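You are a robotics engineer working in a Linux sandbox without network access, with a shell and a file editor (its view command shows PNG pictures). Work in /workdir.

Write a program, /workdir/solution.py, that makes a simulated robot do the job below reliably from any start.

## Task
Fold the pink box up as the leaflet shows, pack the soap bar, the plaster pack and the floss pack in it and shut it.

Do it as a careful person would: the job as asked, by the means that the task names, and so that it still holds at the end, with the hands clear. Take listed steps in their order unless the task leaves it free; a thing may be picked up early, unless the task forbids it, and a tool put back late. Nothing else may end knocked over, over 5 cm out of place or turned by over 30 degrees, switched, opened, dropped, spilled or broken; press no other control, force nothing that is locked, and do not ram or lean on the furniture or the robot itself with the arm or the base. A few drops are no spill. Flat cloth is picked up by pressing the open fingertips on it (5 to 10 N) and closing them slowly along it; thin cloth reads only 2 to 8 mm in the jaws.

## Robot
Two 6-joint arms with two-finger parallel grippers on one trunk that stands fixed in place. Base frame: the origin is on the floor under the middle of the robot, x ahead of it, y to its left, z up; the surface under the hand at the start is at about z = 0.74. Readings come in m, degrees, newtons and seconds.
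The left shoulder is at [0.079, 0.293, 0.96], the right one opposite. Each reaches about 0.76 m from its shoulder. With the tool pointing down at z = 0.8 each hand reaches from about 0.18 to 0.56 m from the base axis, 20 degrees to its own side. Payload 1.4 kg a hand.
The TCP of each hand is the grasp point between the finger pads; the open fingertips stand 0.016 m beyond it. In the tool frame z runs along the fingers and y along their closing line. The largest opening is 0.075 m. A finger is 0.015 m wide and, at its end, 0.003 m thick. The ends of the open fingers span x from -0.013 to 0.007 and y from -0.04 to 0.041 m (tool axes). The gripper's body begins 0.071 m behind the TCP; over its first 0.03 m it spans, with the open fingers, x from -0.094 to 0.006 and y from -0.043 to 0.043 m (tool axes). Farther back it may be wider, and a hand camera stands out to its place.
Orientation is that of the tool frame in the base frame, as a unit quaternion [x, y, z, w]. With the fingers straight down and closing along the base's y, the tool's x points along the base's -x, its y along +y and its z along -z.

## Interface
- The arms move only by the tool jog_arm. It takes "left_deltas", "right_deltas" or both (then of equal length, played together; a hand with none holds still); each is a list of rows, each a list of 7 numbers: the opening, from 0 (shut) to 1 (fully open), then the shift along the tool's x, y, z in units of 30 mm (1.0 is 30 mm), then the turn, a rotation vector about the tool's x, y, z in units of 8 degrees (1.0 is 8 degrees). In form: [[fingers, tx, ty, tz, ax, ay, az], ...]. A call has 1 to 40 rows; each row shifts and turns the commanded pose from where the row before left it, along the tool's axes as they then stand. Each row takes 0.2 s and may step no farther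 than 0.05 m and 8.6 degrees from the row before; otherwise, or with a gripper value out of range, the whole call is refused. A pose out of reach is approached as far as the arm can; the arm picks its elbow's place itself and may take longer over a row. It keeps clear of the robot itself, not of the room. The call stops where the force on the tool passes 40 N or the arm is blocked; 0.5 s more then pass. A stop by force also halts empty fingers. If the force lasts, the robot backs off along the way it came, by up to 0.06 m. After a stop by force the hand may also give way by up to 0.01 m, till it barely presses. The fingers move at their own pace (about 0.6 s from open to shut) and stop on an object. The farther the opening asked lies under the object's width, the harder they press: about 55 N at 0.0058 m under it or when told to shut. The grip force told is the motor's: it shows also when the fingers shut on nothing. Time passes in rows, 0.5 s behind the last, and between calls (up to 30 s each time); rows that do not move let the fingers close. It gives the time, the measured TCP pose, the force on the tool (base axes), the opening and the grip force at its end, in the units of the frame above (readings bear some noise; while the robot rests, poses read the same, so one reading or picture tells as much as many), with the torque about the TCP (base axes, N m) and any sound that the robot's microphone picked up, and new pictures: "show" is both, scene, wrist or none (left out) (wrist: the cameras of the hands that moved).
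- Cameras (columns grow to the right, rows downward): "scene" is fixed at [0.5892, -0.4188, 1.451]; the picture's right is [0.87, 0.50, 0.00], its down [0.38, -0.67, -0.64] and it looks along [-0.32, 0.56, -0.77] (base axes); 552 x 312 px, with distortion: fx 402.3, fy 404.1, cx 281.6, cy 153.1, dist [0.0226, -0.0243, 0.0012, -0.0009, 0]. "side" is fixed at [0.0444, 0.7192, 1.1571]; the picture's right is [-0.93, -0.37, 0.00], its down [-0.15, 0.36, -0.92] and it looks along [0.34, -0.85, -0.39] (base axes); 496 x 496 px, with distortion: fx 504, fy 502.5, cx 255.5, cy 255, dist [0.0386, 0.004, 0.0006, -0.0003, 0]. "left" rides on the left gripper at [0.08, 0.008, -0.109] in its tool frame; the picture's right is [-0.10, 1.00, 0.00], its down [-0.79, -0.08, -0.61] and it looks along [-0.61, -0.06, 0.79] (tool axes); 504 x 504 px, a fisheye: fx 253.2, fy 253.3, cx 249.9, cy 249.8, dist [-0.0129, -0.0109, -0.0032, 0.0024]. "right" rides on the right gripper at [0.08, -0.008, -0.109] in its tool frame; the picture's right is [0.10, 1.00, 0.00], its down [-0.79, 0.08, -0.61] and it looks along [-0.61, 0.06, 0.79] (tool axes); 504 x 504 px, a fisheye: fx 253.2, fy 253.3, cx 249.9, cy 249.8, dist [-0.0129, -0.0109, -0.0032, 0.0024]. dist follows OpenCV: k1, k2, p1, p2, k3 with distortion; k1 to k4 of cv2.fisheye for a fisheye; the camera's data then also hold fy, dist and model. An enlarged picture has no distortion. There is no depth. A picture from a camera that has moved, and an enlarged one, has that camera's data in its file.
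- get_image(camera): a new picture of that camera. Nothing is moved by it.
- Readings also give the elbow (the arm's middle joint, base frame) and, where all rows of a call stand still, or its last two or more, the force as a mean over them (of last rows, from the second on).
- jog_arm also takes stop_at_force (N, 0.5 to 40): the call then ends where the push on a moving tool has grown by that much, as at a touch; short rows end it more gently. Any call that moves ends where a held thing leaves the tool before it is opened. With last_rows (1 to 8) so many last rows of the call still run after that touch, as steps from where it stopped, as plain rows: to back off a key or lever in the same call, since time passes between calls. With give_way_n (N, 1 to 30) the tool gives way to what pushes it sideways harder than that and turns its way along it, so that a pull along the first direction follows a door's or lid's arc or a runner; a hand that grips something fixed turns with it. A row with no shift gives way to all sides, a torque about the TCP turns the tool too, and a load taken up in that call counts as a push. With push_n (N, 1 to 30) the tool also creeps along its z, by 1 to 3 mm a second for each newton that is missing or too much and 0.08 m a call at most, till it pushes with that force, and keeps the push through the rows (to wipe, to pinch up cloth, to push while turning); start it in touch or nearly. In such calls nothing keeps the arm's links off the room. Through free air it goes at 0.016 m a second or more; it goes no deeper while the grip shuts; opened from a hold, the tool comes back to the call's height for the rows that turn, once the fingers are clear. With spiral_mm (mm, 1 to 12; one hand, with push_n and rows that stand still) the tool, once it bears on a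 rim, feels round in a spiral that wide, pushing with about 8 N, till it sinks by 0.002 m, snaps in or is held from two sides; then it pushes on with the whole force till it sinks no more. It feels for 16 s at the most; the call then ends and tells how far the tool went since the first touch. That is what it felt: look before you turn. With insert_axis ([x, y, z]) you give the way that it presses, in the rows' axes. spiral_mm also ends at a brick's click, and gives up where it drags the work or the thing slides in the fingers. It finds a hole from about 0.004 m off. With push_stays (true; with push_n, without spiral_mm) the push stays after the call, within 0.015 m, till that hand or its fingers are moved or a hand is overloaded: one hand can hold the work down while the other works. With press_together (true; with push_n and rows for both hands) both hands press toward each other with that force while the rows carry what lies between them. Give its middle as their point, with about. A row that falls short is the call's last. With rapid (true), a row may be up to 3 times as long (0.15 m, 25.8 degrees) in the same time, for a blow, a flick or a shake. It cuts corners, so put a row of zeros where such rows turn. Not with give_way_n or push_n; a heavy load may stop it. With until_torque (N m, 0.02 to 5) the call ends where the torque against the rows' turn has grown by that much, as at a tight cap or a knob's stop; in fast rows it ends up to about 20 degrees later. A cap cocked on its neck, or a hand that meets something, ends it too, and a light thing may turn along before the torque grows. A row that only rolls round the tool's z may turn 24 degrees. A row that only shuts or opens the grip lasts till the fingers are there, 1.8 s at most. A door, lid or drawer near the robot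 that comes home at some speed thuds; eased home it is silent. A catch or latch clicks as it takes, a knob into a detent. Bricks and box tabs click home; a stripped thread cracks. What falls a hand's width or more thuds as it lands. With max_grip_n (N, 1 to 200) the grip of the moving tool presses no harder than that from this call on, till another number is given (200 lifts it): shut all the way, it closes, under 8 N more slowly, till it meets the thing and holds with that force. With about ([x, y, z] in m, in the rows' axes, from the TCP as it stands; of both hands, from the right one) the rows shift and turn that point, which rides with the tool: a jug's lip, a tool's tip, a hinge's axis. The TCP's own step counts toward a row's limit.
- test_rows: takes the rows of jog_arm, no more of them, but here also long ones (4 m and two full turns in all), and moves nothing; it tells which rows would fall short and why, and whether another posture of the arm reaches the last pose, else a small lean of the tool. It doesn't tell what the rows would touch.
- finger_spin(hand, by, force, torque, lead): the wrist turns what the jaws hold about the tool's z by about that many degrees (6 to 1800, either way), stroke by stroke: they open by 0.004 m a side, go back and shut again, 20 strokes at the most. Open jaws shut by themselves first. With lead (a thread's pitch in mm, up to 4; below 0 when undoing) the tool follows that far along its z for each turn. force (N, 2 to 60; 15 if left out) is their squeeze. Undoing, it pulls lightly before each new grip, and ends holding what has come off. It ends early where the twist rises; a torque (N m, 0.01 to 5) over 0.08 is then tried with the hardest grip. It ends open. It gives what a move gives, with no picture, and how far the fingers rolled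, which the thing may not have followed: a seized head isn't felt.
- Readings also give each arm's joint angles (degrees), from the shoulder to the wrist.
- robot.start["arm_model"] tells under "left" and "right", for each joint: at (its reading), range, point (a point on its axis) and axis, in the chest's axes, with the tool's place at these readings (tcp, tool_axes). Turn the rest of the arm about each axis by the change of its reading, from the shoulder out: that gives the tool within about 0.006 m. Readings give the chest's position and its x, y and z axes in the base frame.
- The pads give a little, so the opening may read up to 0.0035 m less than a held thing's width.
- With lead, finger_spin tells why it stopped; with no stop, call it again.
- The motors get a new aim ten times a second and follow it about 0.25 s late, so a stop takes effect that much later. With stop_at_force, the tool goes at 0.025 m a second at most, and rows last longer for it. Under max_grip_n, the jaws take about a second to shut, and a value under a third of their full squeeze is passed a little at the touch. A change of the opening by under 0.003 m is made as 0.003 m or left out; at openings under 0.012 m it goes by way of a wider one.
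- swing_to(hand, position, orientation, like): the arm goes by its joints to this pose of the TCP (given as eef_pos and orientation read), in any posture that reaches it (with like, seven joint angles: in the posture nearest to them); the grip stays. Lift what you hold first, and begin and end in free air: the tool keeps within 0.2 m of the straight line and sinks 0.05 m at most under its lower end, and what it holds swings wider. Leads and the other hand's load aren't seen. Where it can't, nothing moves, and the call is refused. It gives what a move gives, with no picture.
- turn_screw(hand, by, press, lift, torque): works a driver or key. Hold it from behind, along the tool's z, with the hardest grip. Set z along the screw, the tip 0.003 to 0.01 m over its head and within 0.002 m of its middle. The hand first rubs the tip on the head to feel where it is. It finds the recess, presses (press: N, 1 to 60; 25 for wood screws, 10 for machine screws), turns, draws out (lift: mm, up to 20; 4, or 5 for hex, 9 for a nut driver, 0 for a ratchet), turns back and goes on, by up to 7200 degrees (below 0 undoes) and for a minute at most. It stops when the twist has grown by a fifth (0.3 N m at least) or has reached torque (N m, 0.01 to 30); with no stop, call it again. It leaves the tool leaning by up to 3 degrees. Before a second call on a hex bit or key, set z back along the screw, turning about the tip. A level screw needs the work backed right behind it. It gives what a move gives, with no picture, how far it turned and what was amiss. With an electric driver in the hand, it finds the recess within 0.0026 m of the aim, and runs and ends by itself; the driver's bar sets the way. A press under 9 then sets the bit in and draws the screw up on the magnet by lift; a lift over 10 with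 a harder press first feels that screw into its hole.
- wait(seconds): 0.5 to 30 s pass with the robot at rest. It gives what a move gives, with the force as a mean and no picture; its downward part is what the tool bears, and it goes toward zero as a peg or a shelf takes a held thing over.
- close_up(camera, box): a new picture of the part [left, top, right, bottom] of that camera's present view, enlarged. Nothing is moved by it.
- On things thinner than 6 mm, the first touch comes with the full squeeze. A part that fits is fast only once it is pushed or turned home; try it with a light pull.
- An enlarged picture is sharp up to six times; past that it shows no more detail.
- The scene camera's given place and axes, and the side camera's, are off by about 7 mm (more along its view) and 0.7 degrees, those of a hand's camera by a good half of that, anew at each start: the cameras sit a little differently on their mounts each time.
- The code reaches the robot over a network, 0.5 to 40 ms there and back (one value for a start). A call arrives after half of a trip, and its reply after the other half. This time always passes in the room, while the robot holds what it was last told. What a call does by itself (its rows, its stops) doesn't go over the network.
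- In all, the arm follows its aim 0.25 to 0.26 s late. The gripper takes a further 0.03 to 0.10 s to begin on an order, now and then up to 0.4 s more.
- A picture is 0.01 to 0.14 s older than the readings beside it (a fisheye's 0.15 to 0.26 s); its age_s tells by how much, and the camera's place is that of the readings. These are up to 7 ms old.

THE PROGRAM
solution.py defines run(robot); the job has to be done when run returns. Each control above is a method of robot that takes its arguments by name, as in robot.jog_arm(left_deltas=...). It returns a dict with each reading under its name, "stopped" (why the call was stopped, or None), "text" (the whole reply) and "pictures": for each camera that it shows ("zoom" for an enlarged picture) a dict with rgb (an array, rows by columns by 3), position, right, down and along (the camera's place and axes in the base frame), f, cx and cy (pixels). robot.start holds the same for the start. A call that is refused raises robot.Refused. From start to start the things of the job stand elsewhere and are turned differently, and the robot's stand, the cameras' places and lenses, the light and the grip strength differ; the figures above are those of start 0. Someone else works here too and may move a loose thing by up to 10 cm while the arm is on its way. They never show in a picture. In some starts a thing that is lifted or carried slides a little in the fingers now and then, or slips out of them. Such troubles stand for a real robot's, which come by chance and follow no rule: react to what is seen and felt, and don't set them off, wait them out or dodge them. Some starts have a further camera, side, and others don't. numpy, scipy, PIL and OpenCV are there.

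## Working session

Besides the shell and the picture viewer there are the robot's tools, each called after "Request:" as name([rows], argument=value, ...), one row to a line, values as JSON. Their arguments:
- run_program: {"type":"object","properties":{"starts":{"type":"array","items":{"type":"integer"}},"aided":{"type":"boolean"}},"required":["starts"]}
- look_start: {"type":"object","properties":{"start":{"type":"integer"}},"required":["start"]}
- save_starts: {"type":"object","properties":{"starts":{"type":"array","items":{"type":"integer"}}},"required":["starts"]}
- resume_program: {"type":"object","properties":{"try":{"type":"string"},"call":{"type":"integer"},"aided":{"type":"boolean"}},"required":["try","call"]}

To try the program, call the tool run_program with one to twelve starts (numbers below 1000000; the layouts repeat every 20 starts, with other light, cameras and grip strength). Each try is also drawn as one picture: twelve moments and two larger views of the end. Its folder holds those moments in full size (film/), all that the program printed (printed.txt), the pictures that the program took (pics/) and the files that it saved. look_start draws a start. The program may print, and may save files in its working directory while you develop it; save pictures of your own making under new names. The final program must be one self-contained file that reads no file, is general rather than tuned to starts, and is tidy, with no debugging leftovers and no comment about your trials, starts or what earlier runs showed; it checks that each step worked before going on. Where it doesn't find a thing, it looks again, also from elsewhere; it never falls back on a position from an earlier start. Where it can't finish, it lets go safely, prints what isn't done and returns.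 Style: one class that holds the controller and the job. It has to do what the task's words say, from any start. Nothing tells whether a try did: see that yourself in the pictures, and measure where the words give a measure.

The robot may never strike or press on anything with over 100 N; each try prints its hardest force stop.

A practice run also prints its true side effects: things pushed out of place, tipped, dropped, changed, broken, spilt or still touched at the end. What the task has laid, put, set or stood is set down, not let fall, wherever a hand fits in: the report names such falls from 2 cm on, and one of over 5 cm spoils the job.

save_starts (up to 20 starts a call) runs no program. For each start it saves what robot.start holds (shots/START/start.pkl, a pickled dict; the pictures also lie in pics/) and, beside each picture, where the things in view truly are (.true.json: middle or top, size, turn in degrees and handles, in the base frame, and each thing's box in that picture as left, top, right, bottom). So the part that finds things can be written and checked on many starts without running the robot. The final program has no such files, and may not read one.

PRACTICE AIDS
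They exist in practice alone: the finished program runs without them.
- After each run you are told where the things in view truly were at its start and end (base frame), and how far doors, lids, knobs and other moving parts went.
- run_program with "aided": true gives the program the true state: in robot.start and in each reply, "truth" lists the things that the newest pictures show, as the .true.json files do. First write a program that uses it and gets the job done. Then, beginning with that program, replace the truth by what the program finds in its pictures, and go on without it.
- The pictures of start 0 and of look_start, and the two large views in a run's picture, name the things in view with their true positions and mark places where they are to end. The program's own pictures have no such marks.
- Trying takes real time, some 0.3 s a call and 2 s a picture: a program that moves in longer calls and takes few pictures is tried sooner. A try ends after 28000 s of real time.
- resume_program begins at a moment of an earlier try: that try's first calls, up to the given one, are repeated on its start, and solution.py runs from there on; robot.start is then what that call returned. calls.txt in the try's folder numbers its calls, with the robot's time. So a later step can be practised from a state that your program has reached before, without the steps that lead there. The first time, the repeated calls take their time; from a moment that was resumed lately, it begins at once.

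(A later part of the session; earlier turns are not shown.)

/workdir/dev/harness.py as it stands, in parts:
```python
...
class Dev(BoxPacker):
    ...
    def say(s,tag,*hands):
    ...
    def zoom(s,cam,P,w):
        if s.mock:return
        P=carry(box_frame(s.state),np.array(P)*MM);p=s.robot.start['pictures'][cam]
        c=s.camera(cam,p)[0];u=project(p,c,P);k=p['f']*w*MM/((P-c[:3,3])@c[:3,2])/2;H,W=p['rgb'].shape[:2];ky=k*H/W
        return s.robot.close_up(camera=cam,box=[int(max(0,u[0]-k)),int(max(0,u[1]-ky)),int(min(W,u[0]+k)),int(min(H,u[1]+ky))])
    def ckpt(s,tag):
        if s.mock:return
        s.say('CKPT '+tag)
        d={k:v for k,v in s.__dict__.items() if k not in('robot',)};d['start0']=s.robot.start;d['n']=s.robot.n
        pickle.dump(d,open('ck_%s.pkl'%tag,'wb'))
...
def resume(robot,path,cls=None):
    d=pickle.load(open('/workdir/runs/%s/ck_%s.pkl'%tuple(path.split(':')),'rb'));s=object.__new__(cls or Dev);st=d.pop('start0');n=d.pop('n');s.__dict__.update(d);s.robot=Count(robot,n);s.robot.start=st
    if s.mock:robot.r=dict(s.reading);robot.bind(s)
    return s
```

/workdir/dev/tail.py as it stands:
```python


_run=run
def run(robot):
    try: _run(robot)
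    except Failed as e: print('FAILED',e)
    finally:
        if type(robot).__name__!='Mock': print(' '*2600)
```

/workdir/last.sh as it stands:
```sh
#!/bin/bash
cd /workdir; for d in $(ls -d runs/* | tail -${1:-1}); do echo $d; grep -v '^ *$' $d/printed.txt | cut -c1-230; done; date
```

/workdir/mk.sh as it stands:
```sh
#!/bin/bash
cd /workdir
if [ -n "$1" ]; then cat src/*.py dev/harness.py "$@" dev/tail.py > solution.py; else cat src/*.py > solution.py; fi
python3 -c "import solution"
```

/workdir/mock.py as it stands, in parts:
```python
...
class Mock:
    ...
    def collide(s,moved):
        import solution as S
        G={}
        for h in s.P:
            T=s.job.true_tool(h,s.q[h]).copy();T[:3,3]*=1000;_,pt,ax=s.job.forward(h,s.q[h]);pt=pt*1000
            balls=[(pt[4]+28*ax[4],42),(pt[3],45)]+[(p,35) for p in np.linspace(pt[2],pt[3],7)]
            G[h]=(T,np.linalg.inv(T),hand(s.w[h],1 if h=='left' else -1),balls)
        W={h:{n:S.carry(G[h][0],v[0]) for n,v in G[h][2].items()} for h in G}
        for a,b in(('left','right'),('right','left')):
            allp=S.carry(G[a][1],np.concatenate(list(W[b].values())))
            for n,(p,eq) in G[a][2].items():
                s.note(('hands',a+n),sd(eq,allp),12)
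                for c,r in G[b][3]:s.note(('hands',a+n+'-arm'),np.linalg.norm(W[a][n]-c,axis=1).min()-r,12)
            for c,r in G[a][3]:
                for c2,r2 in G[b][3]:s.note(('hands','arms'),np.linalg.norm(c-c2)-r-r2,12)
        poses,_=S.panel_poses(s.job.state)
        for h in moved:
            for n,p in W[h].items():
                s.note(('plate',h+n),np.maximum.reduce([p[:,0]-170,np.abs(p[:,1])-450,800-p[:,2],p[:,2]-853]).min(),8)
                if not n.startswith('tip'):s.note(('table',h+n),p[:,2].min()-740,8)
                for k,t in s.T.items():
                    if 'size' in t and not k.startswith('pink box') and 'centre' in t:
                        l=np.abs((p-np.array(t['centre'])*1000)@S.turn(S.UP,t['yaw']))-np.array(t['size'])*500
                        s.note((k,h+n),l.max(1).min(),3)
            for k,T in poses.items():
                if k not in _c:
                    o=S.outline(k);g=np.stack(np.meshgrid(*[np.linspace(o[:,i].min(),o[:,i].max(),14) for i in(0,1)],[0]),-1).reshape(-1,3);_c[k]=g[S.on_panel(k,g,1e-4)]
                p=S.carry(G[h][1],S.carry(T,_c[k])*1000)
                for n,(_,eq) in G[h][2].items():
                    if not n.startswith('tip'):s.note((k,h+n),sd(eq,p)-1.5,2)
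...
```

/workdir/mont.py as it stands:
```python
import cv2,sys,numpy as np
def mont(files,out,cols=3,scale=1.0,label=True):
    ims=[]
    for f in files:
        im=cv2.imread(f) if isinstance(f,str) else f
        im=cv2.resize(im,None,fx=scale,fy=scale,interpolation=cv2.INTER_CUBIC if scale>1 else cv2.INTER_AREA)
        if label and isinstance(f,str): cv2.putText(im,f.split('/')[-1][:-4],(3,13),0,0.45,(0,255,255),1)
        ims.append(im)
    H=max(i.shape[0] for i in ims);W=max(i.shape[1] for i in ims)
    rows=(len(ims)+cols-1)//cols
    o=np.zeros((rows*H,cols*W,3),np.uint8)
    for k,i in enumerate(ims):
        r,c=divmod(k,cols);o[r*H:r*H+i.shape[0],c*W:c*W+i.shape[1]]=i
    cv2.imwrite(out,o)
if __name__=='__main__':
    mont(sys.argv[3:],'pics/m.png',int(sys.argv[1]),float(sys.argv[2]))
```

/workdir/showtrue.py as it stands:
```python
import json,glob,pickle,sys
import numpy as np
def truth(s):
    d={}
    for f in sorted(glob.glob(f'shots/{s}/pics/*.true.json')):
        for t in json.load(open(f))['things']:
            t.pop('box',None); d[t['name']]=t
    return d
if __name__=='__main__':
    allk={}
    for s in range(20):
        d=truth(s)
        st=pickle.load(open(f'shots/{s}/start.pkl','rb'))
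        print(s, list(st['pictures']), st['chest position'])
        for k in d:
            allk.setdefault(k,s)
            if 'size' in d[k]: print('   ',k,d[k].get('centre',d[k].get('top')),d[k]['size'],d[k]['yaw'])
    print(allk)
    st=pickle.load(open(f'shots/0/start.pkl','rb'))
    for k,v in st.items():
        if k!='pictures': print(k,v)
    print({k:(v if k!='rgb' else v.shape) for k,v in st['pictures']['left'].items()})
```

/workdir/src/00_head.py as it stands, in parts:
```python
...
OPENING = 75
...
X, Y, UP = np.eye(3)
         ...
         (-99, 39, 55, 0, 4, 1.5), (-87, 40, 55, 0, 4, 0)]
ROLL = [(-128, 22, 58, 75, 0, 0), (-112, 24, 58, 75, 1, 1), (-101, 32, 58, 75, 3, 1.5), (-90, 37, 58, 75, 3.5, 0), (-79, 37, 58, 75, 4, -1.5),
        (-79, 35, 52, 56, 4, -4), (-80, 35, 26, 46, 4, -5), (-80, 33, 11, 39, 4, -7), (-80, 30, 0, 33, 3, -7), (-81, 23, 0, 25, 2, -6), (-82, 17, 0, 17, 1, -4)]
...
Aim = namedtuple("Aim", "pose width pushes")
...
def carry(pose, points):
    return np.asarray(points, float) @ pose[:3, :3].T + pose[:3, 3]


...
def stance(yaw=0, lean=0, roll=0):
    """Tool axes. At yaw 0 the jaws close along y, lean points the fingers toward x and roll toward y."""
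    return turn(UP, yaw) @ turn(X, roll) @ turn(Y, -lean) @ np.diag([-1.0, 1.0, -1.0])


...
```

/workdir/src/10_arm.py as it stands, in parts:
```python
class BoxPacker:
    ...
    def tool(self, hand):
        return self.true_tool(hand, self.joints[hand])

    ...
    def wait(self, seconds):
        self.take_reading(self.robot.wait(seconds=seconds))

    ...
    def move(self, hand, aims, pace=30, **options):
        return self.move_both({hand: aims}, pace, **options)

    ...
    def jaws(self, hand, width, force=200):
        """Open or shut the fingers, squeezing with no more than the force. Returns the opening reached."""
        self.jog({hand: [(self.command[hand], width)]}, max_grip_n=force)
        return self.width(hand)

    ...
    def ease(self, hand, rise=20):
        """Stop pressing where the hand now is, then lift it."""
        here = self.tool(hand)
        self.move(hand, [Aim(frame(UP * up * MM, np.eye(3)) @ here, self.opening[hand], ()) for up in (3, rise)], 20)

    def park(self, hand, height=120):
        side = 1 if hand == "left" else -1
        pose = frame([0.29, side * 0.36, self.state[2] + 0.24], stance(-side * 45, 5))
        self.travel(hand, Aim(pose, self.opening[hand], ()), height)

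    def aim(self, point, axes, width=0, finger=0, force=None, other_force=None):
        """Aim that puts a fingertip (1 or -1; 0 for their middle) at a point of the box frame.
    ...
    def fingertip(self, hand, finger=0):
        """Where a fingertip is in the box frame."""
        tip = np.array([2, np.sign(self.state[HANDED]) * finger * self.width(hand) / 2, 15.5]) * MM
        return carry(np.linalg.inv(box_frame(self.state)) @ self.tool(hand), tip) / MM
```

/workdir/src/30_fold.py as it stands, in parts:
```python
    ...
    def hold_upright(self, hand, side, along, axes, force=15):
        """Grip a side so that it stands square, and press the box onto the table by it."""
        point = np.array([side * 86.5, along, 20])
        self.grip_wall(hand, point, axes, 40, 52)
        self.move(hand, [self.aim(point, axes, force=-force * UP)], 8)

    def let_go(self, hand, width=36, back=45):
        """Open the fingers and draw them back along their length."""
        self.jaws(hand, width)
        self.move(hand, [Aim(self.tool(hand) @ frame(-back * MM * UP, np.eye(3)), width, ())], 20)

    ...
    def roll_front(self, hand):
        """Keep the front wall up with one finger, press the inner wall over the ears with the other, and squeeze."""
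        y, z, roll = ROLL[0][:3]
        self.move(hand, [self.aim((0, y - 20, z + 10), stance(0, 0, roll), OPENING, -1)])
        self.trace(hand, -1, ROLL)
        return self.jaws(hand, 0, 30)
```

```bash
cd /workdir && ./last.sh
```

```text
runs/029_start5
387.8 #207 roll_front: R[   1.5 -149.1   30.8] w75.1 F[1 0 1] box(368 -31 -2.0 t0) FS88 NS79 ff91 nf96 fb83 nb89 FW41 WT5 IW56
389.1 #208 roll_front: R[   2.4 -129.1   24.3] w75.1 F[ 1 -2  0] box(368 -31 -2.0 t0) FS88 NS79 ff91 nf96 fb83 nb89 FW41 WT5 IW56
390.1 #209 roll_front: R[  -2.8 -118.1   23.1] w75.1 F[-1  0  0] box(368 -31 -2.0 t0) FS88 NS79 ff91 nf96 fb83 nb89 FW41 WT5 IW56
391.2 #210 roll_front: R[  -0.3 -110.1   26.8] w75.1 F[-2  0  1] box(368 -31 -2.0 t0) FS88 NS79 ff91 nf96 fb83 nb89 FW42 WT5 IW56
392.2 #211 roll_front: R[  -0.7 -103.9   29.5] w75.1 F[ 0  0 -2] box(368 -31 -2.0 t0) FS88 NS79 ff91 nf96 fb83 nb89 FW50 WT5 IW56
393.1 #212 roll_front: R[ -0.5 -98.4  33.1] w75.1 F[-1 -1 -1] box(368 -31 -2.0 t0) FS88 NS79 ff91 nf96 fb83 nb89 FW59 WT5 IW56
393.8 #213 roll_front: R[ -0.2 -94.9  34. ] w75.1 F[ 1 -3  0] box(368 -31 -2.0 t0) FS88 NS79 ff91 nf96 fb83 nb89 FW65 WT5 IW56
394.7 #214 roll_front: R[ -0.4 -90.7  33.4] w75.1 F[-1 -4  0] box(368 -31 -2.0 t0) FS88 NS79 ff91 nf96 fb83 nb89 FW70 WT5 IW56
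395.6 #215 roll_front: R[ -0.3 -87.4  32.9] w75.1 F[ 1 -3  0] box(368 -31 -2.0 t0) FS88 NS79 ff91 nf96 fb83 nb89 FW76 WT5 IW56
396.5 #216 roll_front: R[ -0.7 -81.2  32.5] w75.1 F[ 0 -3 -1] box(368 -31 -2.0 t0) FS88 NS79 ff91 nf96 fb83 nb89 FW86 WT5 IW56
397.5 #217 roll_front: R[ -2.  -80.3  31. ] w65.5 F[-1 -3  0] box(368 -31 -2.0 t0) FS88 NS79 ff91 nf96 fb83 nb89 FW88 WT5 IW56
398.4 #218 roll_front: R[ -0.9 -79.4  32. ] w55.9 F[ 1 -1 -1] box(368 -31 -2.0 t0) FS88 NS79 ff91 nf96 fb83 nb89 FW90 WT5 IW59
399.9 #219 roll_front: R[ -1.  -79.   33.8] w50.3 F[ 1 -2 -1] box(368 -31 -2.0 t0) FS88 NS79 ff91 nf96 fb83 nb89 FW90 WT7 IW72
400.8 #220 roll_front: R[ -0.3 -78.4  37.1] w46.2 F[-1 -2  1] box(368 -31 -2.0 t0) FS88 NS79 ff91 nf96 fb83 nb89 FW90 WT9 IW82
401.8 #221 roll_front: R[  0.1 -78.3  39.5] w43.3 F[-2 -4  4] box(368 -31 -2.0 t0) FS88 NS79 ff92 nf96 fb83 nb89 FW91 WT10 IW86
402.7 #222 roll_front: R[  0.1 -76.8  41.1] w40.3 F[-2 -4  7] box(368 -30 -2.0 t0) FS87 NS80 ff111 nf96 fb83 nb89 FW91 WT8 IW92
403.6 #223 roll_front: R[  0.5 -77.5  41.4] w38.5 F[-1 -5 13] box(368 -30 -2.0 t0) FS88 NS81 ff108 nf96 fb83 nb89 FW91 WT7 IW97
404.8 #224 roll_front: R[  0.8 -78.2  29.1] w32.2 F[-2 -3 10] box(368 -30 -2.0 t0) FS88 NS84 ff91 nf90 fb83 nb89 FW90 WT16 IW117
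406.7 #225 roll_front: R[ -0.3 -80.6  28.5] w28.1 F[0 0 0] box(367 -33 -3.0 t1) FS87 NS85 ff91 nf90 fb83 nb89 FW90 WT23 IW120 stopped in row 2 (right hand): the held thing left the tool; the commanded pose is now the measured one
408.2 #226 roll_front: R[  1.5 -78.7  22.4] w24.4 F[ 0 -2  8] box(368 -31 -2.0 t0) FS88 NS86 ff90 nf90 fb83 nb89 FW90 WT25 IW125 right hand out of reach, approached as far as the arm can: row 5 (row 5: the arm would meet the other
408.9 #227 roll_front: R[  2.4 -78.8  20.4] w24.4 F[-1 -2  8] box(368 -31 -2.0 t0) FS88 NS86 ff90 nf90 fb83 nb89 FW90 WT26 IW126 right hand out of reach, approached as far as the arm can: row 1 (row 1: the arm would meet the other
410.6 #228 roll_front: R[  2.7 -80.3  17.6] w18.9 F[1 0 0] box(368 -32 -2.0 t0) FS88 NS87 ff90 nf90 fb83 nb89 FW90 WT39 IW124 right hand out of reach, approached as far as the arm can: row 1 (row 1: the arm would meet the other ar
411.6 #229 jaws: R[  3.1 -78.6  16.9] w11.5 F[2 0 1] box(368 -30 -2.0 t0) FS88 NS87 ff90 nf90 fb83 nb89 FW91 WT49 IW125
411.6 #230 CKPT squeezed: box(368 -30 -2.0 t0) FS88 NS87 ff90 nf90 fb83 nb89 FW91 WT49 IW125
412.4 #231 run: R[  2.8 -78.4  16.7] w8.5 F[1 1 0] box(369 -30 -2.0 t0) FS88 NS88 ff90 nf90 fb83 nb89 FW91 WT56 IW123
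413.3 #232 jaws: R[  3.8 -84.2  17.8] w29.6 F[0 1 0] box(368 -31 -2.0 t0) FS88 NS88 ff90 nf90 fb83 nb89 FW89 WT41 IW112
414.6 #233 let_go: R[  3.3 -85.7  74.3] w29.6 F[-2 -2  0] box(367 -33 -2.0 t1) FS87 NS80 ff90 nf88 fb83 nb89 FW52 WT25 IW73
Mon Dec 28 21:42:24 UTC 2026
```

```bash
cd /workdir
cat > dev/a2.py <<'E'
def run(robot):
    s=resume(robot,'029_start5:squeezed');s.verbose=2;s.finger=-1;h='right'
    s.jaws(h,0,30);s.wait(1);s.say('w',h)
    s.move('left',[Aim(s.tool('left'),0,())]);s.let_go('left');s.park('left');s.say('w',h);s.ckpt('alone')
    s.zoom('right',(0,-80,20),200)
    T=s.tool(h);p=carry(T,[0,0,0.015])
    for f in (5,10,15,20,25,30):s.move(h,[Aim(T,0,[(-f*UP,p)])],5)
    s.move(h,[Aim(s.tool(h),0,())]);s.zoom('right',(0,-80,20),200);s.let_go('right',30,60)
E
./mk.sh dev/a2.py
```

```text
(no output)
```

Request:
resume_program(try="029_start5", call=230, aided=true)

```text
start 5: the program ran to its end; ended at 417 s after 6 calls; force stops 0; side effects: postbox front is still touched; postbox inner is still touched; picture: runs/030_start5/film.png
truly, at the start (base frame, m): pink box middle [0.329, -0.015, 0.741], turned 7.0 degrees; soap bar middle [0.549, 0.208, 0.75], turned 98.0 degrees; pink box inside top [0.329, -0.014, 0.743], turned 7.0 degrees; plaster pack middle [0.529, 0.059, 0.749], turned -75.0 degrees; floss pack middle [0.548, -0.097, 0.749], turned -102.0 degrees; pink box front wall middle [0.342, -0.121, 0.741], turned to -0.0 degrees (shut 90.0, open 0.0); pink box wall top middle [0.345, -0.149, 0.741], turned to -0.0 degrees (shut 90.0, open 0.0); pink box inner wall middle [0.349, -0.176, 0.741], turned to 0.0 degrees (shut 90.0, open 0.0); pink box left front ear middle [0.232, -0.136, 0.741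], turned to -0.0 degrees (shut 90.0, open 0.0); pink box left side middle [0.219, -0.029, 0.741], turned to 0.0 degrees (shut 90.0, open 0.0); pink box right front ear middle [0.452, -0.109, 0.741], turned to -0.0 degrees (shut 90.0, open 0.0); pink box right side middle [0.439, -0.002, 0.741], turned to 0.0 degrees (shut 90.0, open 0.0); pink box back wall middle [0.316, 0.09, 0.741], turned to -0.0 degrees (shut 90.0, open 0.0); pink box lid middle [0.304, 0.19, 0.741], turned to 0.0 degrees (shut 90.0, open 0.0); pink box left back ear middle [0.206, 0.076, 0.741], turned to 0.0 degrees (shut 90.0, open 0.0); pink box left lid wing middle [0.203, 0.181, 0.741], turned to 0.0 degrees (shut 90.0, open 0.0)
truly, at the end (base frame, m): pink box middle [0.369, -0.03, 0.742], turned -2.0 degrees; soap bar middle [0.549, 0.208, 0.75], turned 98.0 degrees; pink box inside top [0.369, -0.028, 0.743], turned -2.0 degrees; plaster pack middle [0.529, 0.059, 0.749], turned -75.0 degrees; floss pack middle [0.548, -0.097, 0.749], turned -102.0 degrees; pink box inner wall middle [0.366, -0.105, 0.77], turned to 120.7 degrees (shut 90.0, open 0.0); pink box front wall middle [0.366, -0.112, 0.766], turned to 90.5 degrees (shut 90.0, open 0.0); pink box wall top middle [0.366, -0.108, 0.793], turned to 58.6 degrees (shut 90.0, open 0.0); pink box right side middle [0.456, -0.033, 0.766], turned to 88.1 degrees (shut 90.0, open 0.0); pink box right front ear middle [0.424, -0.111, 0.767], turned to 90.0 degrees (shut 90.0, open 0.0); pink box right back ear middle [0.432, 0.049, 0.767], turned to 83.4 degrees (shut 90.0, open 0.0); pink box left front ear middle [0.308, -0.106, 0.768], turned to 90.0 degrees (shut 90.0, open 0.0); pink box back wall middle [0.372, 0.076, 0.742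], turned to -0.3 degrees (shut 90.0, open 0.0); pink box left side middle [0.281, -0.027, 0.767], turned to 87.8 degrees (shut 90.0, open 0.0); pink box left back ear middle [0.312, 0.05, 0.768], turned to 89.3 degrees (shut 90.0, open 0.0); pink box right lid wing middle [0.477, 0.176, 0.742], turned to 0.1 degrees (shut 90.0, open 0.0)
truly, parts that move: pink box front wall turns from 90 (shut) to 0 (open) degrees: -0 at the start, -0 to 91.3 on the way, 90.5 at the end; pink box wall top turns from 90 (shut) to 0 (open) degrees: -0 at the start, -0 to 58.6 on the way, 58.6 at the end; pink box inner wall turns from 90 (shut) to 0 (open) degrees: 0 at the start, 0 to 125.8 on the way, 120.7 at the end; pink box left front ear turns from 90 (shut) to 0 (open) degrees: -0 at the start, -0 to 96.5 on the way, 90 at the end; pink box left side turns from 90 (shut) to 0 (open) degrees: 0 at the start, 0 to 87.8 on the way, 87.8 at the end; pink box right front ear turns from 90 (shut) to 0 (open) degrees: -0 at the start, -0 to 111.4 on the way, 90 at the end; pink box right side turns from 90 (shut) to 0 (open) degrees: 0 at the start, 0 to 88.1 on the way, 88.1 at the end; pink box back wall turns from 90 (shut) to 0 (open) degrees: -0 at the start, -0.3 to 0.7 on the way, -0.3 at the end
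```

```bash
cd /workdir && ./last.sh
```

```text
runs/030_start5
412.4 #231 jaws: R[  3.3 -78.7  16.9] w8.5 F[1 0 0] box(369 -30 -2.0 t0) FS88 NS88 ff90 nf90 fb83 nb89 FW91 WT56 IW123
413.9 #232 w: R[  2.9 -78.5  16.8] w8.5 F[-1  0  1] box(369 -30 -2.0 t0) FS88 NS88 ff90 nf90 fb83 nb89 FW91 WT58 IW121
414.7 #233 run: L[85.6 24.2 21.4] w2.2 F[ 0 -1 -1] box(369 -30 -2.0 t0) FS88 NS88 ff90 nf90 fb83 nb89 FW91 WT58 IW121 left hand out of reach, approached as far as the arm can: row 1 (row 1: the arm would meet the other arm; short 
415.6 #234 jaws: L[68.7 23.9 22.6] w36.3 F[ 1 -1  0] box(369 -30 -2.0 t0) FS88 NS88 ff90 nf90 fb83 nb89 FW90 WT58 IW121
416.4 #235 let_go: L[68.7 23.7 23.5] w36.3 F[0 0 0] box(369 -30 -2.0 t0) FS88 NS88 ff90 nf90 fb83 nb89 FW90 WT59 IW121 left hand out of reach, approached as far as the arm can: row 1 (row 1: the arm would meet the other arm; short
417.2 #236 park: L[68.5 23.4 23.7] w36.3 F[0 0 0] box(369 -30 -2.0 t0) FS88 NS88 ff90 nf90 fb83 nb89 FW90 WT59 IW121 left hand out of reach, approached as far as the arm can: row 1 (row 1: the arm would meet the other arm; short b
FAILED the left arm was stopped on its way
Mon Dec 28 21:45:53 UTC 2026
```

```bash
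cd /workdir && python3 - <<'E'
import sys;sys.path.insert(0,'dev')
import pickle
E
grep -h "would meet" runs/029_start5/printed.txt | cut -c150-500 | head -3
cat > dev/a2.py <<'E'
def run(robot):
    s=resume(robot,'023_start5:hooked');s.verbose=2;s.finger=-1;h='right'
    s.ease('left');s.hold_upright('left',1,50,stance(-90,34,-2),20);s.ckpt('held')
    s.roll_front(h);s.jaws(h,0,30);s.ckpt('squeezed')
    T=s.tool(h);p=carry(T,[0,0,0.015])
    for f in (5,10,15,20,25,30):s.move(h,[Aim(T,0,[(-f*UP,p)])],5)
    s.move(h,[Aim(s.tool(h),0,())]);s.zoom('right',(0,-80,20),200);s.let_go('right',30,60)
E
python3 - <<'E'
p='/workdir/src/00_head.py';s=open(p).read()
s=s.replace("ROLL = [(-128, 22, 58, 75, 0, 0), (-112, 24, 58, 75, 1, 1), ","ROLL = [(-150, 5, 55, 75, 0, 0), (-128, 6, 55, 75, 0.5, 1), (-118, 17, 56, 75, 1.5, 3), (-110, 26, 58, 75, 2.5, 2.5), ")
open(p,'w').write(s)
p='/workdir/src/30_fold.py';s=open(p).read()
s=s.replace('''        self.move(hand, [self.aim((0, y - 20, z + 10), stance(0, 0, roll), OPENING, -1)])
''','''        self.move(hand, [self.aim((0, y - 20, z + up), stance(0, 0, roll), OPENING, -1) for up in (70, 5)])
''')
open(p,'w').write(s)
E
./mk.sh dev/a2.py; sed -i 's/sd(eq,allp),12)/sd(eq,allp),30)/; s/min()-r,12)/min()-r,30)/; s/-r-r2,12)/-r-r2,30)/' mock.py; python3 mock.py 5
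```

```text
ach, approached as far as the arm can: row 5 (row 5: the arm would meet the other arm; short by 0.005 m and 0.0 degrees)
ach, approached as far as the arm can: row 1 (row 1: the arm would meet the other arm; short by 0.004 m and 0.0 degrees)
, approached as far as the arm can: row 1 (row 1: the arm would meet the other arm; short by 0.005 m and 0.0 degrees) stopped in row 2 (right hand): the held thing left the tool; the commanded pose is now the measured one
start 5
  near: t=0 run: table / leftmid1 -22
  near: t=0 run: plate / leftcam 8
  near: t=0 run: near back ear / leftbody -11
  near: t=0 run: back wall / leftmid-1 -8
  near: t=0 run: lid / leftmid1 -2
  near: t=1 run: base / leftmid-1 -0
  near: t=7 grip_wall: far back ear / leftmid-1 2
  near: t=8 jaws: far back ear / leftmid-1 2
  near: t=8 hold_upright: far back ear / leftmid-1 1
  near: t=21 roll_front: inner wall / rightroot-1 -12
  near: t=28 roll_front: hands / leftroot-1 25
  near: t=32 jaws: far front ear / rightmid-1 -1
  near: t=34 run: far front ear / rightmid-1 -1
  mock time 40
```

Request:
resume_program(try="023_start5", call=186, aided=true)

```text
start 5: the program ran to its end; ended at 414 s after 44 calls; force stops 0; side effects: postbox right side is still touched; picture: runs/031_start5/film.png
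truly, at the start (base frame, m): pink box middle [0.329, -0.015, 0.741], turned 7.0 degrees; soap bar middle [0.549, 0.208, 0.75], turned 98.0 degrees; pink box inside top [0.329, -0.014, 0.743], turned 7.0 degrees; plaster pack middle [0.529, 0.059, 0.749], turned -75.0 degrees; floss pack middle [0.548, -0.097, 0.749], turned -102.0 degrees; pink box front wall middle [0.342, -0.121, 0.741], turned to -0.0 degrees (shut 90.0, open 0.0); pink box wall top middle [0.345, -0.149, 0.741], turned to -0.0 degrees (shut 90.0, open 0.0); pink box inner wall middle [0.349, -0.176, 0.741], turned to 0.0 degrees (shut 90.0, open 0.0); pink box left front ear middle [0.232, -0.136, 0.741], turned to -0.0 degrees (shut 90.0, open 0.0); pink box left side middle [0.219, -0.029, 0.741], turned to 0.0 degrees (shut 90.0, open 0.0); pink box right front ear middle [0.452, -0.109, 0.741], turned to -0.0 degrees (shut 90.0, open 0.0); pink box right side middle [0.439, -0.002, 0.741], turned to 0.0 degrees (shut 90.0, open 0.0); pink box back wall middle [0.316, 0.09, 0.741], turned to -0.0 degrees (shut 90.0, open 0.0); pink box lid middle [0.304, 0.19, 0.741], turned to 0.0 degrees (shut 90.0, open 0.0); pink box left back ear middle [0.206, 0.076, 0.741], turned to 0.0 degrees (shut 90.0, open 0.0); pink box left lid wing middle [0.203, 0.181, 0.741], turned to 0.0 degrees (shut 90.0, open 0.0)
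truly, at the end (base frame, m): pink box middle [0.363, -0.033, 0.743], turned -3.0 degrees; soap bar middle [0.549, 0.208, 0.75], turned 98.0 degrees; pink box inside top [0.363, -0.032, 0.745], turned -3.0 degrees; plaster pack middle [0.529, 0.059, 0.749], turned -75.0 degrees; floss pack middle [0.548, -0.097, 0.749], turned -102.0 degrees; pink box inner wall middle [0.358, -0.122, 0.799], turned to 73.4 degrees (shut 90.0, open 0.0); pink box right back ear middle [0.428, 0.045, 0.768], turned to 83.4 degrees (shut 90.0, open 0.0); pink box wall top middle [0.357, -0.144, 0.788], turned to 33.3 degrees (shut 90.0, open 0.0); pink box right side middle [0.451, -0.038, 0.768], turned to 87.1 degrees (shut 90.0, open 0.0); pink box front wall middle [0.358, -0.13, 0.765], turned to 52.1 degrees (shut 90.0, open 0.0); pink box right front ear middle [0.417, -0.115, 0.771], turned to 89.2 degrees (shut 90.0, open 0.0); pink box left front ear middle [0.297, -0.109, 0.774], turned to 87.6 degrees (shut 90.0, open 0.0); pink box back wall middle [0.369, 0.073, 0.742], turned to 0.4 degrees (shut 90.0, open 0.0); pink box left side middle [0.272, -0.028, 0.768], turned to 79.8 degrees (shut 90.0, open 0.0); pink box left back ear middle [0.304, 0.049, 0.771], turned to 89.3 degrees (shut 90.0, open 0.0); pink box right lid wing middle [0.476, 0.171, 0.742], turned to 0.5 degrees (shut 90.0, open 0.0)
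truly, parts that move: pink box front wall turns from 90 (shut) to 0 (open) degrees: -0 at the start, -0 to 91.1 on the way, 52.1 at the end; pink box wall top turns from 90 (shut) to 0 (open) degrees: -0 at the start, -0 to 60 on the way, 33.3 at the end; pink box inner wall turns from 90 (shut) to 0 (open) degrees: 0 at the start, 0 to 126 on the way, 73.4 at the end; pink box left front ear turns from 90 (shut) to 0 (open) degrees: -0 at the start, -0 to 96.5 on the way, 87.6 at the end; pink box left side turns from 90 (shut) to 0 (open) degrees: 0 at the start, 0 to 87.9 on the way, 79.8 at the end; pink box right front ear turns from 90 (shut) to 0 (open) degrees: -0 at the start, -0 to 105.2 on the way, 89.2 at the end; pink box right side turns from 90 (shut) to 0 (open) degrees: 0 at the start, 0 to 91.9 on the way, 87.1 at the end; pink box back wall turns from 90 (shut) to 0 (open) degrees: -0 at the start, -0.3 to 1.5 on the way, 0.4 at the end
```

```bash
cd /workdir && ./last.sh
```

```text
runs/031_start5
356.4 #187 run: L[-10.8  38.6  13.6] w0.0 F[ 0  1 -1] box(368 -32 -1.0 t0) FS72 NS80 ff91 nf96 fb83 nb89 FW14 WT5 IW56
361.0 #188 grip_wall: L[62.  70.2 58.2] w52.2 F[0 0 1] box(368 -32 -1.0 t0) FS72 NS80 ff91 nf96 fb83 nb89 FW14 WT5 IW56
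362.1 #189 grip_wall: L[59.  50.  22.9] w52.2 F[-1  0  0] box(368 -32 -1.0 t0) FS72 NS80 ff91 nf96 fb83 nb89 FW14 WT5 IW56
362.9 #190 grip_wall: L[60.1 49.5 20.9] w52.2 F[0 1 0] box(368 -32 -1.0 t0) FS72 NS80 ff91 nf96 fb83 nb89 FW14 WT5 IW56
365.9 #191 jaws: L[84.2 48.8 20.1] w2.2 F[0 0 0] box(368 -33 -2.0 t0) FS88 NS80 ff90 nf96 fb83 nb89 FW13 WT5 IW56
369.3 #192 hold_upright: L[80.8 50.4 14. ] w2.2 F[ 1 -1 19] box(368 -33 -2.0 t0) FS88 NS80 ff90 nf96 fb83 nb89 FW13 WT5 IW56
369.3 #192 CKPT held: box(368 -33 -2.0 t0) FS88 NS80 ff90 nf96 fb83 nb89 FW13 WT5 IW56
372.2 #193 roll_front: R[   0.3 -171.8   11. ] w75.1 F[-2  0  0] box(368 -33 -2.0 t0) FS88 NS80 ff90 nf96 fb83 nb89 FW13 WT5 IW56
373.6 #194 roll_front: R[  -0.8 -152.4    5.2] w75.1 F[ 0 -1 -1] box(368 -33 -2.0 t0) FS88 NS79 ff90 nf96 fb83 nb89 FW13 WT5 IW56
374.7 #195 roll_front: R[   0.8 -137.7    6.6] w75.1 F[ 1  0 -1] box(368 -33 -2.0 t0) FS88 NS79 ff90 nf96 fb83 nb89 FW13 WT5 IW56
375.7 #196 roll_front: R[  -0.6 -126.2    7.8] w75.1 F[ 0  0 -1] box(368 -33 -2.0 t0) FS88 NS79 ff90 nf96 fb83 nb89 FW14 WT5 IW56
376.6 #197 roll_front: R[  -1.2 -122.8   13.1] w75.1 F[-1 -1 -1] box(368 -33 -2.0 t0) FS88 NS79 ff90 nf96 fb83 nb89 FW20 WT5 IW56
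377.6 #198 roll_front: R[  -1.  -116.    18.4] w75.1 F[ 0 -1 -2] box(368 -33 -2.0 t0) FS88 NS79 ff90 nf96 fb83 nb89 FW28 WT5 IW56
378.3 #199 roll_front: R[  -0.8 -113.9   20.5] w75.1 F[ 0 -2 -2] box(368 -32 -2.0 t1) FS89 NS79 ff90 nf96 fb83 nb89 FW29 WT5 IW56
379.2 #200 roll_front: R[  -0.8 -111.5   23.8] w75.1 F[ 0 -2 -2] box(367 -32 -2.0 t2) FS90 NS79 ff90 nf96 fb83 nb89 FW32 WT5 IW56
380.2 #201 roll_front: R[  -0.7 -107.5   26. ] w75.1 F[ 1 -3 -1] box(367 -31 -2.0 t5) FS92 NS79 ff90 nf96 fb83 nb89 FW34 WT5 IW56 BW2
381.1 #202 roll_front: R[  -2.4 -104.5   27.5] w75.1 F[ 0 -4 -3] box(367 -30 -3.0 t5) FS92 NS79 ff90 nf96 fb83 nb89 FW37 WT5 IW56 BW2
382.1 #203 roll_front: R[ -2.5 -99.5  29.3] w75.1 F[ 1 -5 -2] box(366 -30 -3.0 t5) FS92 NS79 ff90 nf96 fb83 nb89 FW44 WT5 IW56 BW2
383.2 #204 roll_front: R[ -1.7 -90.8  36. ] w75.1 F[ 1 -5 -3] box(366 -29 -3.0 t5) FS92 NS79 ff90 nf96 fb83 nb89 FW64 WT5 IW56 BW2
383.9 #205 roll_front: R[ -2.1 -83.5  36.7] w75.1 F[ 0 -3 -2] box(366 -29 -3.0 t3) FS90 NS79 ff90 nf96 fb83 nb89 FW78 WT5 IW56 BW1
384.8 #206 roll_front: R[ -2.  -79.7  36.5] w75.1 F[-3 -4 -1] box(366 -29 -3.0 t3) FS90 NS79 ff90 nf96 fb83 nb89 FW86 WT5 IW56
385.7 #207 roll_front: R[  1.1 -77.5  36.5] w65.9 F[ 1 -3 -2] box(366 -29 -3.0 t0) FS87 NS79 ff91 nf96 fb83 nb89 FW90 WT5 IW56
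386.6 #208 roll_front: R[  1.1 -78.6  34.7] w55.9 F[ 0 -2  1] box(366 -29 -4.0 t0) FS87 NS79 ff91 nf96 fb83 nb89 FW88 WT5 IW57
388.1 #209 roll_front: R[  0.9 -77.4  35.1] w50.3 F[ 0 -2 -1] box(366 -29 -4.0 t0) FS87 NS79 ff91 nf96 fb83 nb89 FW90 WT7 IW70
389.5 #210 roll_front: R[  1.2 -77.2  37.3] w46.2 F[ 1 -2  1] box(366 -29 -4.0 t0) FS87 NS79 ff91 nf96 fb83 nb89 FW90 WT9 IW81
390.5 #211 roll_front: R[  0.8 -77.   38.8] w43.3 F[-1 -4  3] box(366 -29 -4.0 t0) FS87 NS80 ff92 nf96 fb83 nb89 FW91 WT10 IW86
391.4 #212 roll_front: R[  1.4 -75.9  41. ] w40.0 F[-2 -5  8] box(366 -29 -3.0 t0) FS87 NS80 ff105 nf96 fb83 nb89 FW91 WT8 IW92
392.4 #213 roll_front: R[  1.6 -76.6  31.4] w36.3 F[ 0 -2  5] box(366 -29 -3.0 t0) FS87 NS84 ff94 nf92 fb83 nb89 FW91 WT13 IW111
394.6 #214 roll_front: R[  1.9 -79.2  29.3] w33.3 F[0 0 0] box(365 -30 -3.0 t1) FS87 NS85 ff91 nf90 fb83 nb89 FW90 WT17 IW119 stopped in row 1 (right hand): the held thing left the tool; the commanded pose is now the measured one
395.9 #215 roll_front: R[  2.6 -77.5  25.4] w28.1 F[ 1 -2  8] box(365 -29 -3.0 t0) FS87 NS85 ff91 nf90 fb83 nb89 FW90 WT20 IW122
397.5 #216 roll_front: R[  2.4 -78.7  24.8] w24.8 F[0 0 0] box(365 -30 -3.0 t0) FS87 NS86 ff90 nf90 fb83 nb89 FW90 WT23 IW126 stopped in row 2 (right hand): the held thing left the tool; the commanded pose is now the measured one
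398.8 #217 roll_front: R[  2.7 -78.5  21.1] w21.1 F[ 0 -1  8] box(365 -29 -3.0 t0) FS87 NS87 ff90 nf90 fb83 nb89 FW90 WT30 IW126
401.0 #218 roll_front: R[  2.5 -79.4  15.4] w17.4 F[0 0 0] box(365 -30 -3.0 t0) FS88 NS87 ff90 nf90 fb83 nb89 FW90 WT44 IW122 stopped in row 2 (right hand): the held thing left the tool; the commanded pose is now the measured one
402.2 #219 jaws: R[  3.  -78.6  15. ] w9.2 F[-1 -1  1] box(365 -30 -3.0 t0) FS88 NS87 ff90 nf90 fb83 nb89 FW91 WT54 IW124
403.0 #220 jaws: R[  3.4 -80.   15.1] w8.5 F[0 2 0] box(365 -30 -3.0 t0) FS88 NS88 ff90 nf90 fb83 nb89 FW91 WT57 IW122
403.0 #220 CKPT squeezed: box(365 -30 -3.0 t0) FS88 NS88 ff90 nf90 fb83 nb89 FW91 WT57 IW122
404.4 #221 run: R[  3.4 -80.8  14.6] w8.5 F[-1  0  5] box(365 -30 -3.0 t0) FS88 NS88 ff90 nf90 fb83 nb89 FW90 WT58 IW121
405.5 #222 run: R[  3.5 -81.3  14. ] w8.5 F[ 0  1 10] box(365 -30 -3.0 t0) FS88 NS88 ff90 nf90 fb83 nb89 FW90 WT59 IW121
406.7 #223 run: R[  3.4 -81.7  13.3] w8.5 F[ 0  2 16] box(365 -31 -3.0 t0) FS88 NS88 ff90 nf90 fb83 nb89 FW90 WT59 IW121
407.8 #224 run: R[  3.  -81.5  13. ] w8.5 F[ 0  2 22] box(365 -31 -3.0 t0) FS88 NS88 ff90 nf90 fb83 nb89 FW90 WT59 IW120
408.9 #225 run: R[  3.  -82.   12.3] w8.5 F[ 0  2 25] box(365 -31 -3.0 t0) FS88 NS88 ff90 nf90 fb83 nb89 FW90 WT60 IW120
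410.1 #226 run: R[  0.5 -83.8   9.9] w8.5 F[-2  2 30] box(365 -31 -3.0 t0) FS88 NS88 ff90 nf90 fb83 nb89 FW90 WT60 IW120
411.2 #227 run: R[  3.1 -80.8  15. ] w8.5 F[0 1 2] box(365 -31 -3.0 t0) FS88 NS88 ff90 nf90 fb83 nb89 FW90 WT60 IW120
412.2 #229 jaws: R[  3.1 -89.7  14.2] w29.6 F[-1  2  1] box(365 -31 -3.0 t0) FS88 NS88 ff90 nf90 fb83 nb89 FW89 WT50 IW112
413.5 #230 let_go: R[  0.1 -92.1  71.2] w29.6 F[ 1  0 -2] box(363 -33 -3.0 t1) FS87 NS80 ff89 nf88 fb83 nb89 FW52 WT33 IW73
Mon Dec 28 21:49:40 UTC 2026
```

```bash
cd /workdir && cat > dev/a2.py <<'E'
def run(robot):
    s=resume(robot,'031_start5:squeezed');s.verbose=2;s.finger=0;h='right'
    s.jaws(h,14,200);y=s.fingertip(h)[1]
    s.move(h,[s.aim((x,y,z),stance(0,l),14) for x,z,l in((-15,20,-6),(-35,27,-16),(-50,32,-27))],8)
    s.jaws(h,11);s.ckpt('leaned')
    for z in (28,24,20,16,12,8,4,0,-4,-8,-12,-16):
        s.move(h,[s.aim((-50,y,z),stance(0,-27),11)],5)
        if s.reading['right_force'][2]>30:break
    s.zoom('right',(0,-80,20),200);s.zoom('scene',(0,-80,20),300);s.move(h,[Aim(s.tool(h),11,())]);s.let_go('right',30,60)
E
./mk.sh dev/a2.py; python3 mock.py 5
```

```text
start 5
  near: t=13 jaws: far front ear / rightmotor -14
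  near: t=12 run: far front ear / rightmotor -14
  near: t=12 run: table / rightmid1 -4
  near: t=12 run: base / rightmid-1 -3
  near: t=12 run: front wall / rightmid-1 -4
  near: t=12 run: near front ear / rightmid-1 2
  near: t=13 jaws: table / rightmid-1 -4
  near: t=13 jaws: base / rightmid1 -1
  near: t=13 jaws: front wall / rightmid-1 -5
  near: t=13 let_go: far front ear / rightbody -13
  mock time 15
```

Request:
resume_program(try="031_start5", call=220, aided=true)

```text
start 5: the program ran to its end; ended at 425 s after 20 calls; force stops 0; side effects: postbox right side is still touched; picture: runs/032_start5/film.png
truly, at the start (base frame, m): pink box middle [0.329, -0.015, 0.741], turned 7.0 degrees; soap bar middle [0.549, 0.208, 0.75], turned 98.0 degrees; pink box inside top [0.329, -0.014, 0.743], turned 7.0 degrees; plaster pack middle [0.529, 0.059, 0.749], turned -75.0 degrees; floss pack middle [0.548, -0.097, 0.749], turned -102.0 degrees; pink box front wall middle [0.342, -0.121, 0.741], turned to -0.0 degrees (shut 90.0, open 0.0); pink box wall top middle [0.345, -0.149, 0.741], turned to -0.0 degrees (shut 90.0, open 0.0); pink box inner wall middle [0.349, -0.176, 0.741], turned to 0.0 degrees (shut 90.0, open 0.0); pink box left front ear middle [0.232, -0.136, 0.741], turned to -0.0 degrees (shut 90.0, open 0.0); pink box left side middle [0.219, -0.029, 0.741], turned to 0.0 degrees (shut 90.0, open 0.0); pink box right front ear middle [0.452, -0.109, 0.741], turned to -0.0 degrees (shut 90.0, open 0.0); pink box right side middle [0.439, -0.002, 0.741], turned to 0.0 degrees (shut 90.0, open 0.0); pink box back wall middle [0.316, 0.09, 0.741], turned to -0.0 degrees (shut 90.0, open 0.0); pink box lid middle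 [0.304, 0.19, 0.741], turned to 0.0 degrees (shut 90.0, open 0.0); pink box left back ear middle [0.206, 0.076, 0.741], turned to 0.0 degrees (shut 90.0, open 0.0); pink box left lid wing middle [0.203, 0.181, 0.741], turned to 0.0 degrees (shut 90.0, open 0.0)
truly, at the end (base frame, m): pink box middle [0.348, -0.03, 0.743], turned -4.0 degrees; soap bar middle [0.549, 0.208, 0.75], turned 98.0 degrees; pink box inside top [0.348, -0.028, 0.744], turned -4.0 degrees; plaster pack middle [0.529, 0.059, 0.749], turned -75.0 degrees; floss pack middle [0.548, -0.097, 0.749], turned -102.0 degrees; pink box right back ear middle [0.415, 0.047, 0.768], turned to 83.4 degrees (shut 90.0, open 0.0); pink box inner wall middle [0.341, -0.12, 0.799], turned to 73.4 degrees (shut 90.0, open 0.0); pink box right side middle [0.436, -0.037, 0.767], turned to 85.0 degrees (shut 90.0, open 0.0); pink box wall top middle [0.339, -0.141, 0.786], turned to 29.8 degrees (shut 90.0, open 0.0); pink box right front ear middle [0.401, -0.113, 0.77], turned to 89.3 degrees (shut 90.0, open 0.0); pink box front wall middle [0.34, -0.126, 0.763], turned to 52.1 degrees (shut 90.0, open 0.0); pink box left front ear middle [0.28, -0.104, 0.773], turned to 87.9 degrees (shut 90.0, open 0.0); pink box back wall middle [0.356, 0.076, 0.742], turned to 0.5 degrees (shut 90.0, open 0.0); pink box left side middle [0.257, -0.023, 0.767], turned to 79.7 degrees (shut 90.0, open 0.0); pink box left back ear middle [0.29, 0.053, 0.771], turned to 89.3 degrees (shut 90.0, open 0.0); pink box right lid wing middle [0.465, 0.172, 0.742], turned to 0.9 degrees (shut 90.0, open 0.0)
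truly, parts that move: pink box front wall turns from 90 (shut) to 0 (open) degrees: -0 at the start, -0 to 91.1 on the way, 52.1 at the end; pink box wall top turns from 90 (shut) to 0 (open) degrees: -0 at the start, -0 to 57 on the way, 29.8 at the end; pink box inner wall turns from 90 (shut) to 0 (open) degrees: 0 at the start, 0 to 126 on the way, 73.4 at the end; pink box left front ear turns from 90 (shut) to 0 (open) degrees: -0 at the start, -0 to 96.5 on the way, 87.9 at the end; pink box left side turns from 90 (shut) to 0 (open) degrees: 0 at the start, 0 to 87.8 on the way, 79.7 at the end; pink box right front ear turns from 90 (shut) to 0 (open) degrees: -0 at the start, -0 to 105.2 on the way, 89.3 at the end; pink box right side turns from 90 (shut) to 0 (open) degrees: 0 at the start, 0 to 91.9 on the way, 85 at the end; pink box back wall turns from 90 (shut) to 0 (open) degrees: -0 at the start, -0.1 to 1.5 on the way, 0.5 at the end
```

```bash
cd /workdir && ./last.sh
```

```text
runs/032_start5
403.7 #221 jaws: R[  3.6 -73.5  15.9] w14.1 F[ 0  0 -1] box(365 -31 -3.0 t0) FS88 NS88 ff90 nf90 fb83 nb89 FW90 WT52 IW120
406.1 #222 run: R[-24.  -69.8  25. ] w14.1 F[1 0 0] box(352 -27 -6.0 t2) FS88 NS88 ff90 nf90 fb83 nb89 FW90 WT50 IW121
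407.3 #223 jaws: R[-29.  -71.6  25.5] w10.7 F[ 1 -1  0] box(349 -28 -5.0 t2) FS88 NS88 ff90 nf90 fb83 nb89 FW91 WT53 IW123 stopped in row 1 (right hand): the held thing left the tool; the commanded pose is now the measured one
407.3 #223 CKPT leaned: box(349 -28 -5.0 t2) FS88 NS88 ff90 nf90 fb83 nb89 FW91 WT53 IW123 stopped in row 1 (right hand): the held thing left the tool; the commanded pose is now the measured one
409.1 #224 run: R[-34.9 -72.2  27.4] w10.7 F[ 0 -2  1] box(344 -28 -5.0 t3) FS88 NS88 ff90 nf90 fb83 nb89 FW91 WT53 IW123 BW1
410.5 #225 run: R[-36.7 -71.6  25.9] w14.4 F[ 0 -2  3] box(344 -28 -5.0 t3) FS88 NS88 ff90 nf90 fb83 nb89 FW90 WT52 IW119
411.5 #226 run: R[-36.9 -71.3  26.5] w14.1 F[ 3 -1  4] box(344 -28 -5.0 t3) FS88 NS88 ff90 nf90 fb83 nb89 FW90 WT53 IW120
412.2 #227 run: R[-37.2 -72.1  26.1] w11.5 F[ 2 -1  6] box(344 -28 -5.0 t3) FS88 NS88 ff90 nf90 fb83 nb89 FW90 WT54 IW121 BW1
412.9 #228 run: R[-37.4 -72.1  25.8] w11.5 F[ 2 -1  7] box(344 -28 -5.0 t3) FS88 NS88 ff90 nf90 fb83 nb89 FW90 WT55 IW121 BW1
413.7 #229 run: R[-37.4 -72.1  25.6] w11.5 F[ 2 -1  9] box(344 -28 -5.0 t3) FS88 NS88 ff90 nf90 fb83 nb89 FW90 WT55 IW121 BW1
414.4 #230 run: R[-37.3 -72.   25.5] w11.5 F[ 0 -2 10] box(344 -28 -5.0 t3) FS88 NS88 ff90 nf90 fb83 nb89 FW90 WT55 IW121 BW1
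415.2 #231 run: R[-37.3 -72.   25.4] w11.1 F[-1 -1 11] box(344 -28 -5.0 t3) FS88 NS88 ff90 nf90 fb83 nb89 FW90 WT55 IW121 BW1
415.9 #232 run: R[-37.1 -71.8  25.3] w11.1 F[ 0 -2 13] box(344 -28 -5.0 t3) FS88 NS88 ff90 nf90 fb83 nb89 FW90 WT55 IW121 BW1
417.6 #233 run: R[-36.8 -72.5  28.6] w10.7 F[ 1 -1  0] box(344 -28 -5.0 t4) FS88 NS88 ff90 nf90 fb83 nb89 FW90 WT55 IW122 BW1 stopped in row 1 (right hand): the held thing left the tool; the commanded pose is now the measured one
419.9 #234 run: R[-36.  -69.9  24.8] w11.5 F[ 0 -2 18] box(345 -27 -5.0 t3) FS88 NS88 ff90 nf90 fb83 nb89 FW90 WT54 IW121
420.6 #235 run: R[-36.  -69.9  24.7] w11.5 F[ 0 -2 18] box(345 -27 -5.0 t3) FS88 NS88 ff90 nf90 fb83 nb89 FW90 WT55 IW121
422.6 #238 run: R[-34.9 -71.3  27.6] w14.8 F[-2  0  1] box(346 -28 -5.0 t3) FS88 NS88 ff90 nf90 fb83 nb89 FW90 WT51 IW119 stopped in row 2 (right hand): the held thing left the tool; the commanded pose is now the measured one
423.7 #239 jaws: R[-35.1 -69.6  28. ] w30.0 F[0 1 1] box(346 -28 -5.0 t2) FS87 NS87 ff90 nf90 fb83 nb89 FW89 WT44 IW111
425.1 #240 let_go: R[-12.1 -73.6  78.3] w30.0 F[0 1 0] box(348 -30 -4.0 t1) FS85 NS80 ff89 nf88 fb83 nb89 FW52 WT30 IW73 fw1
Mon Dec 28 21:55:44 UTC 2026
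```

```bash
cd /workdir && ls runs/032_start5/pics | tail -4; ls runs/032_start5/film; python3 mont.py 2 1 $(ls runs/032_start5/pics/*zoom.png | tail -2)
```

```text
284_zoom.json
284_zoom.png
285_zoom.json
285_zoom.png
00_354s.png
01_354s.png
02_374s.png
03_374s.png
04_374s.png
05_395s.png
06_395s.png
07_416s.png
08_416s.png
09_416s.png
10_425s.png
11_425s.png
```

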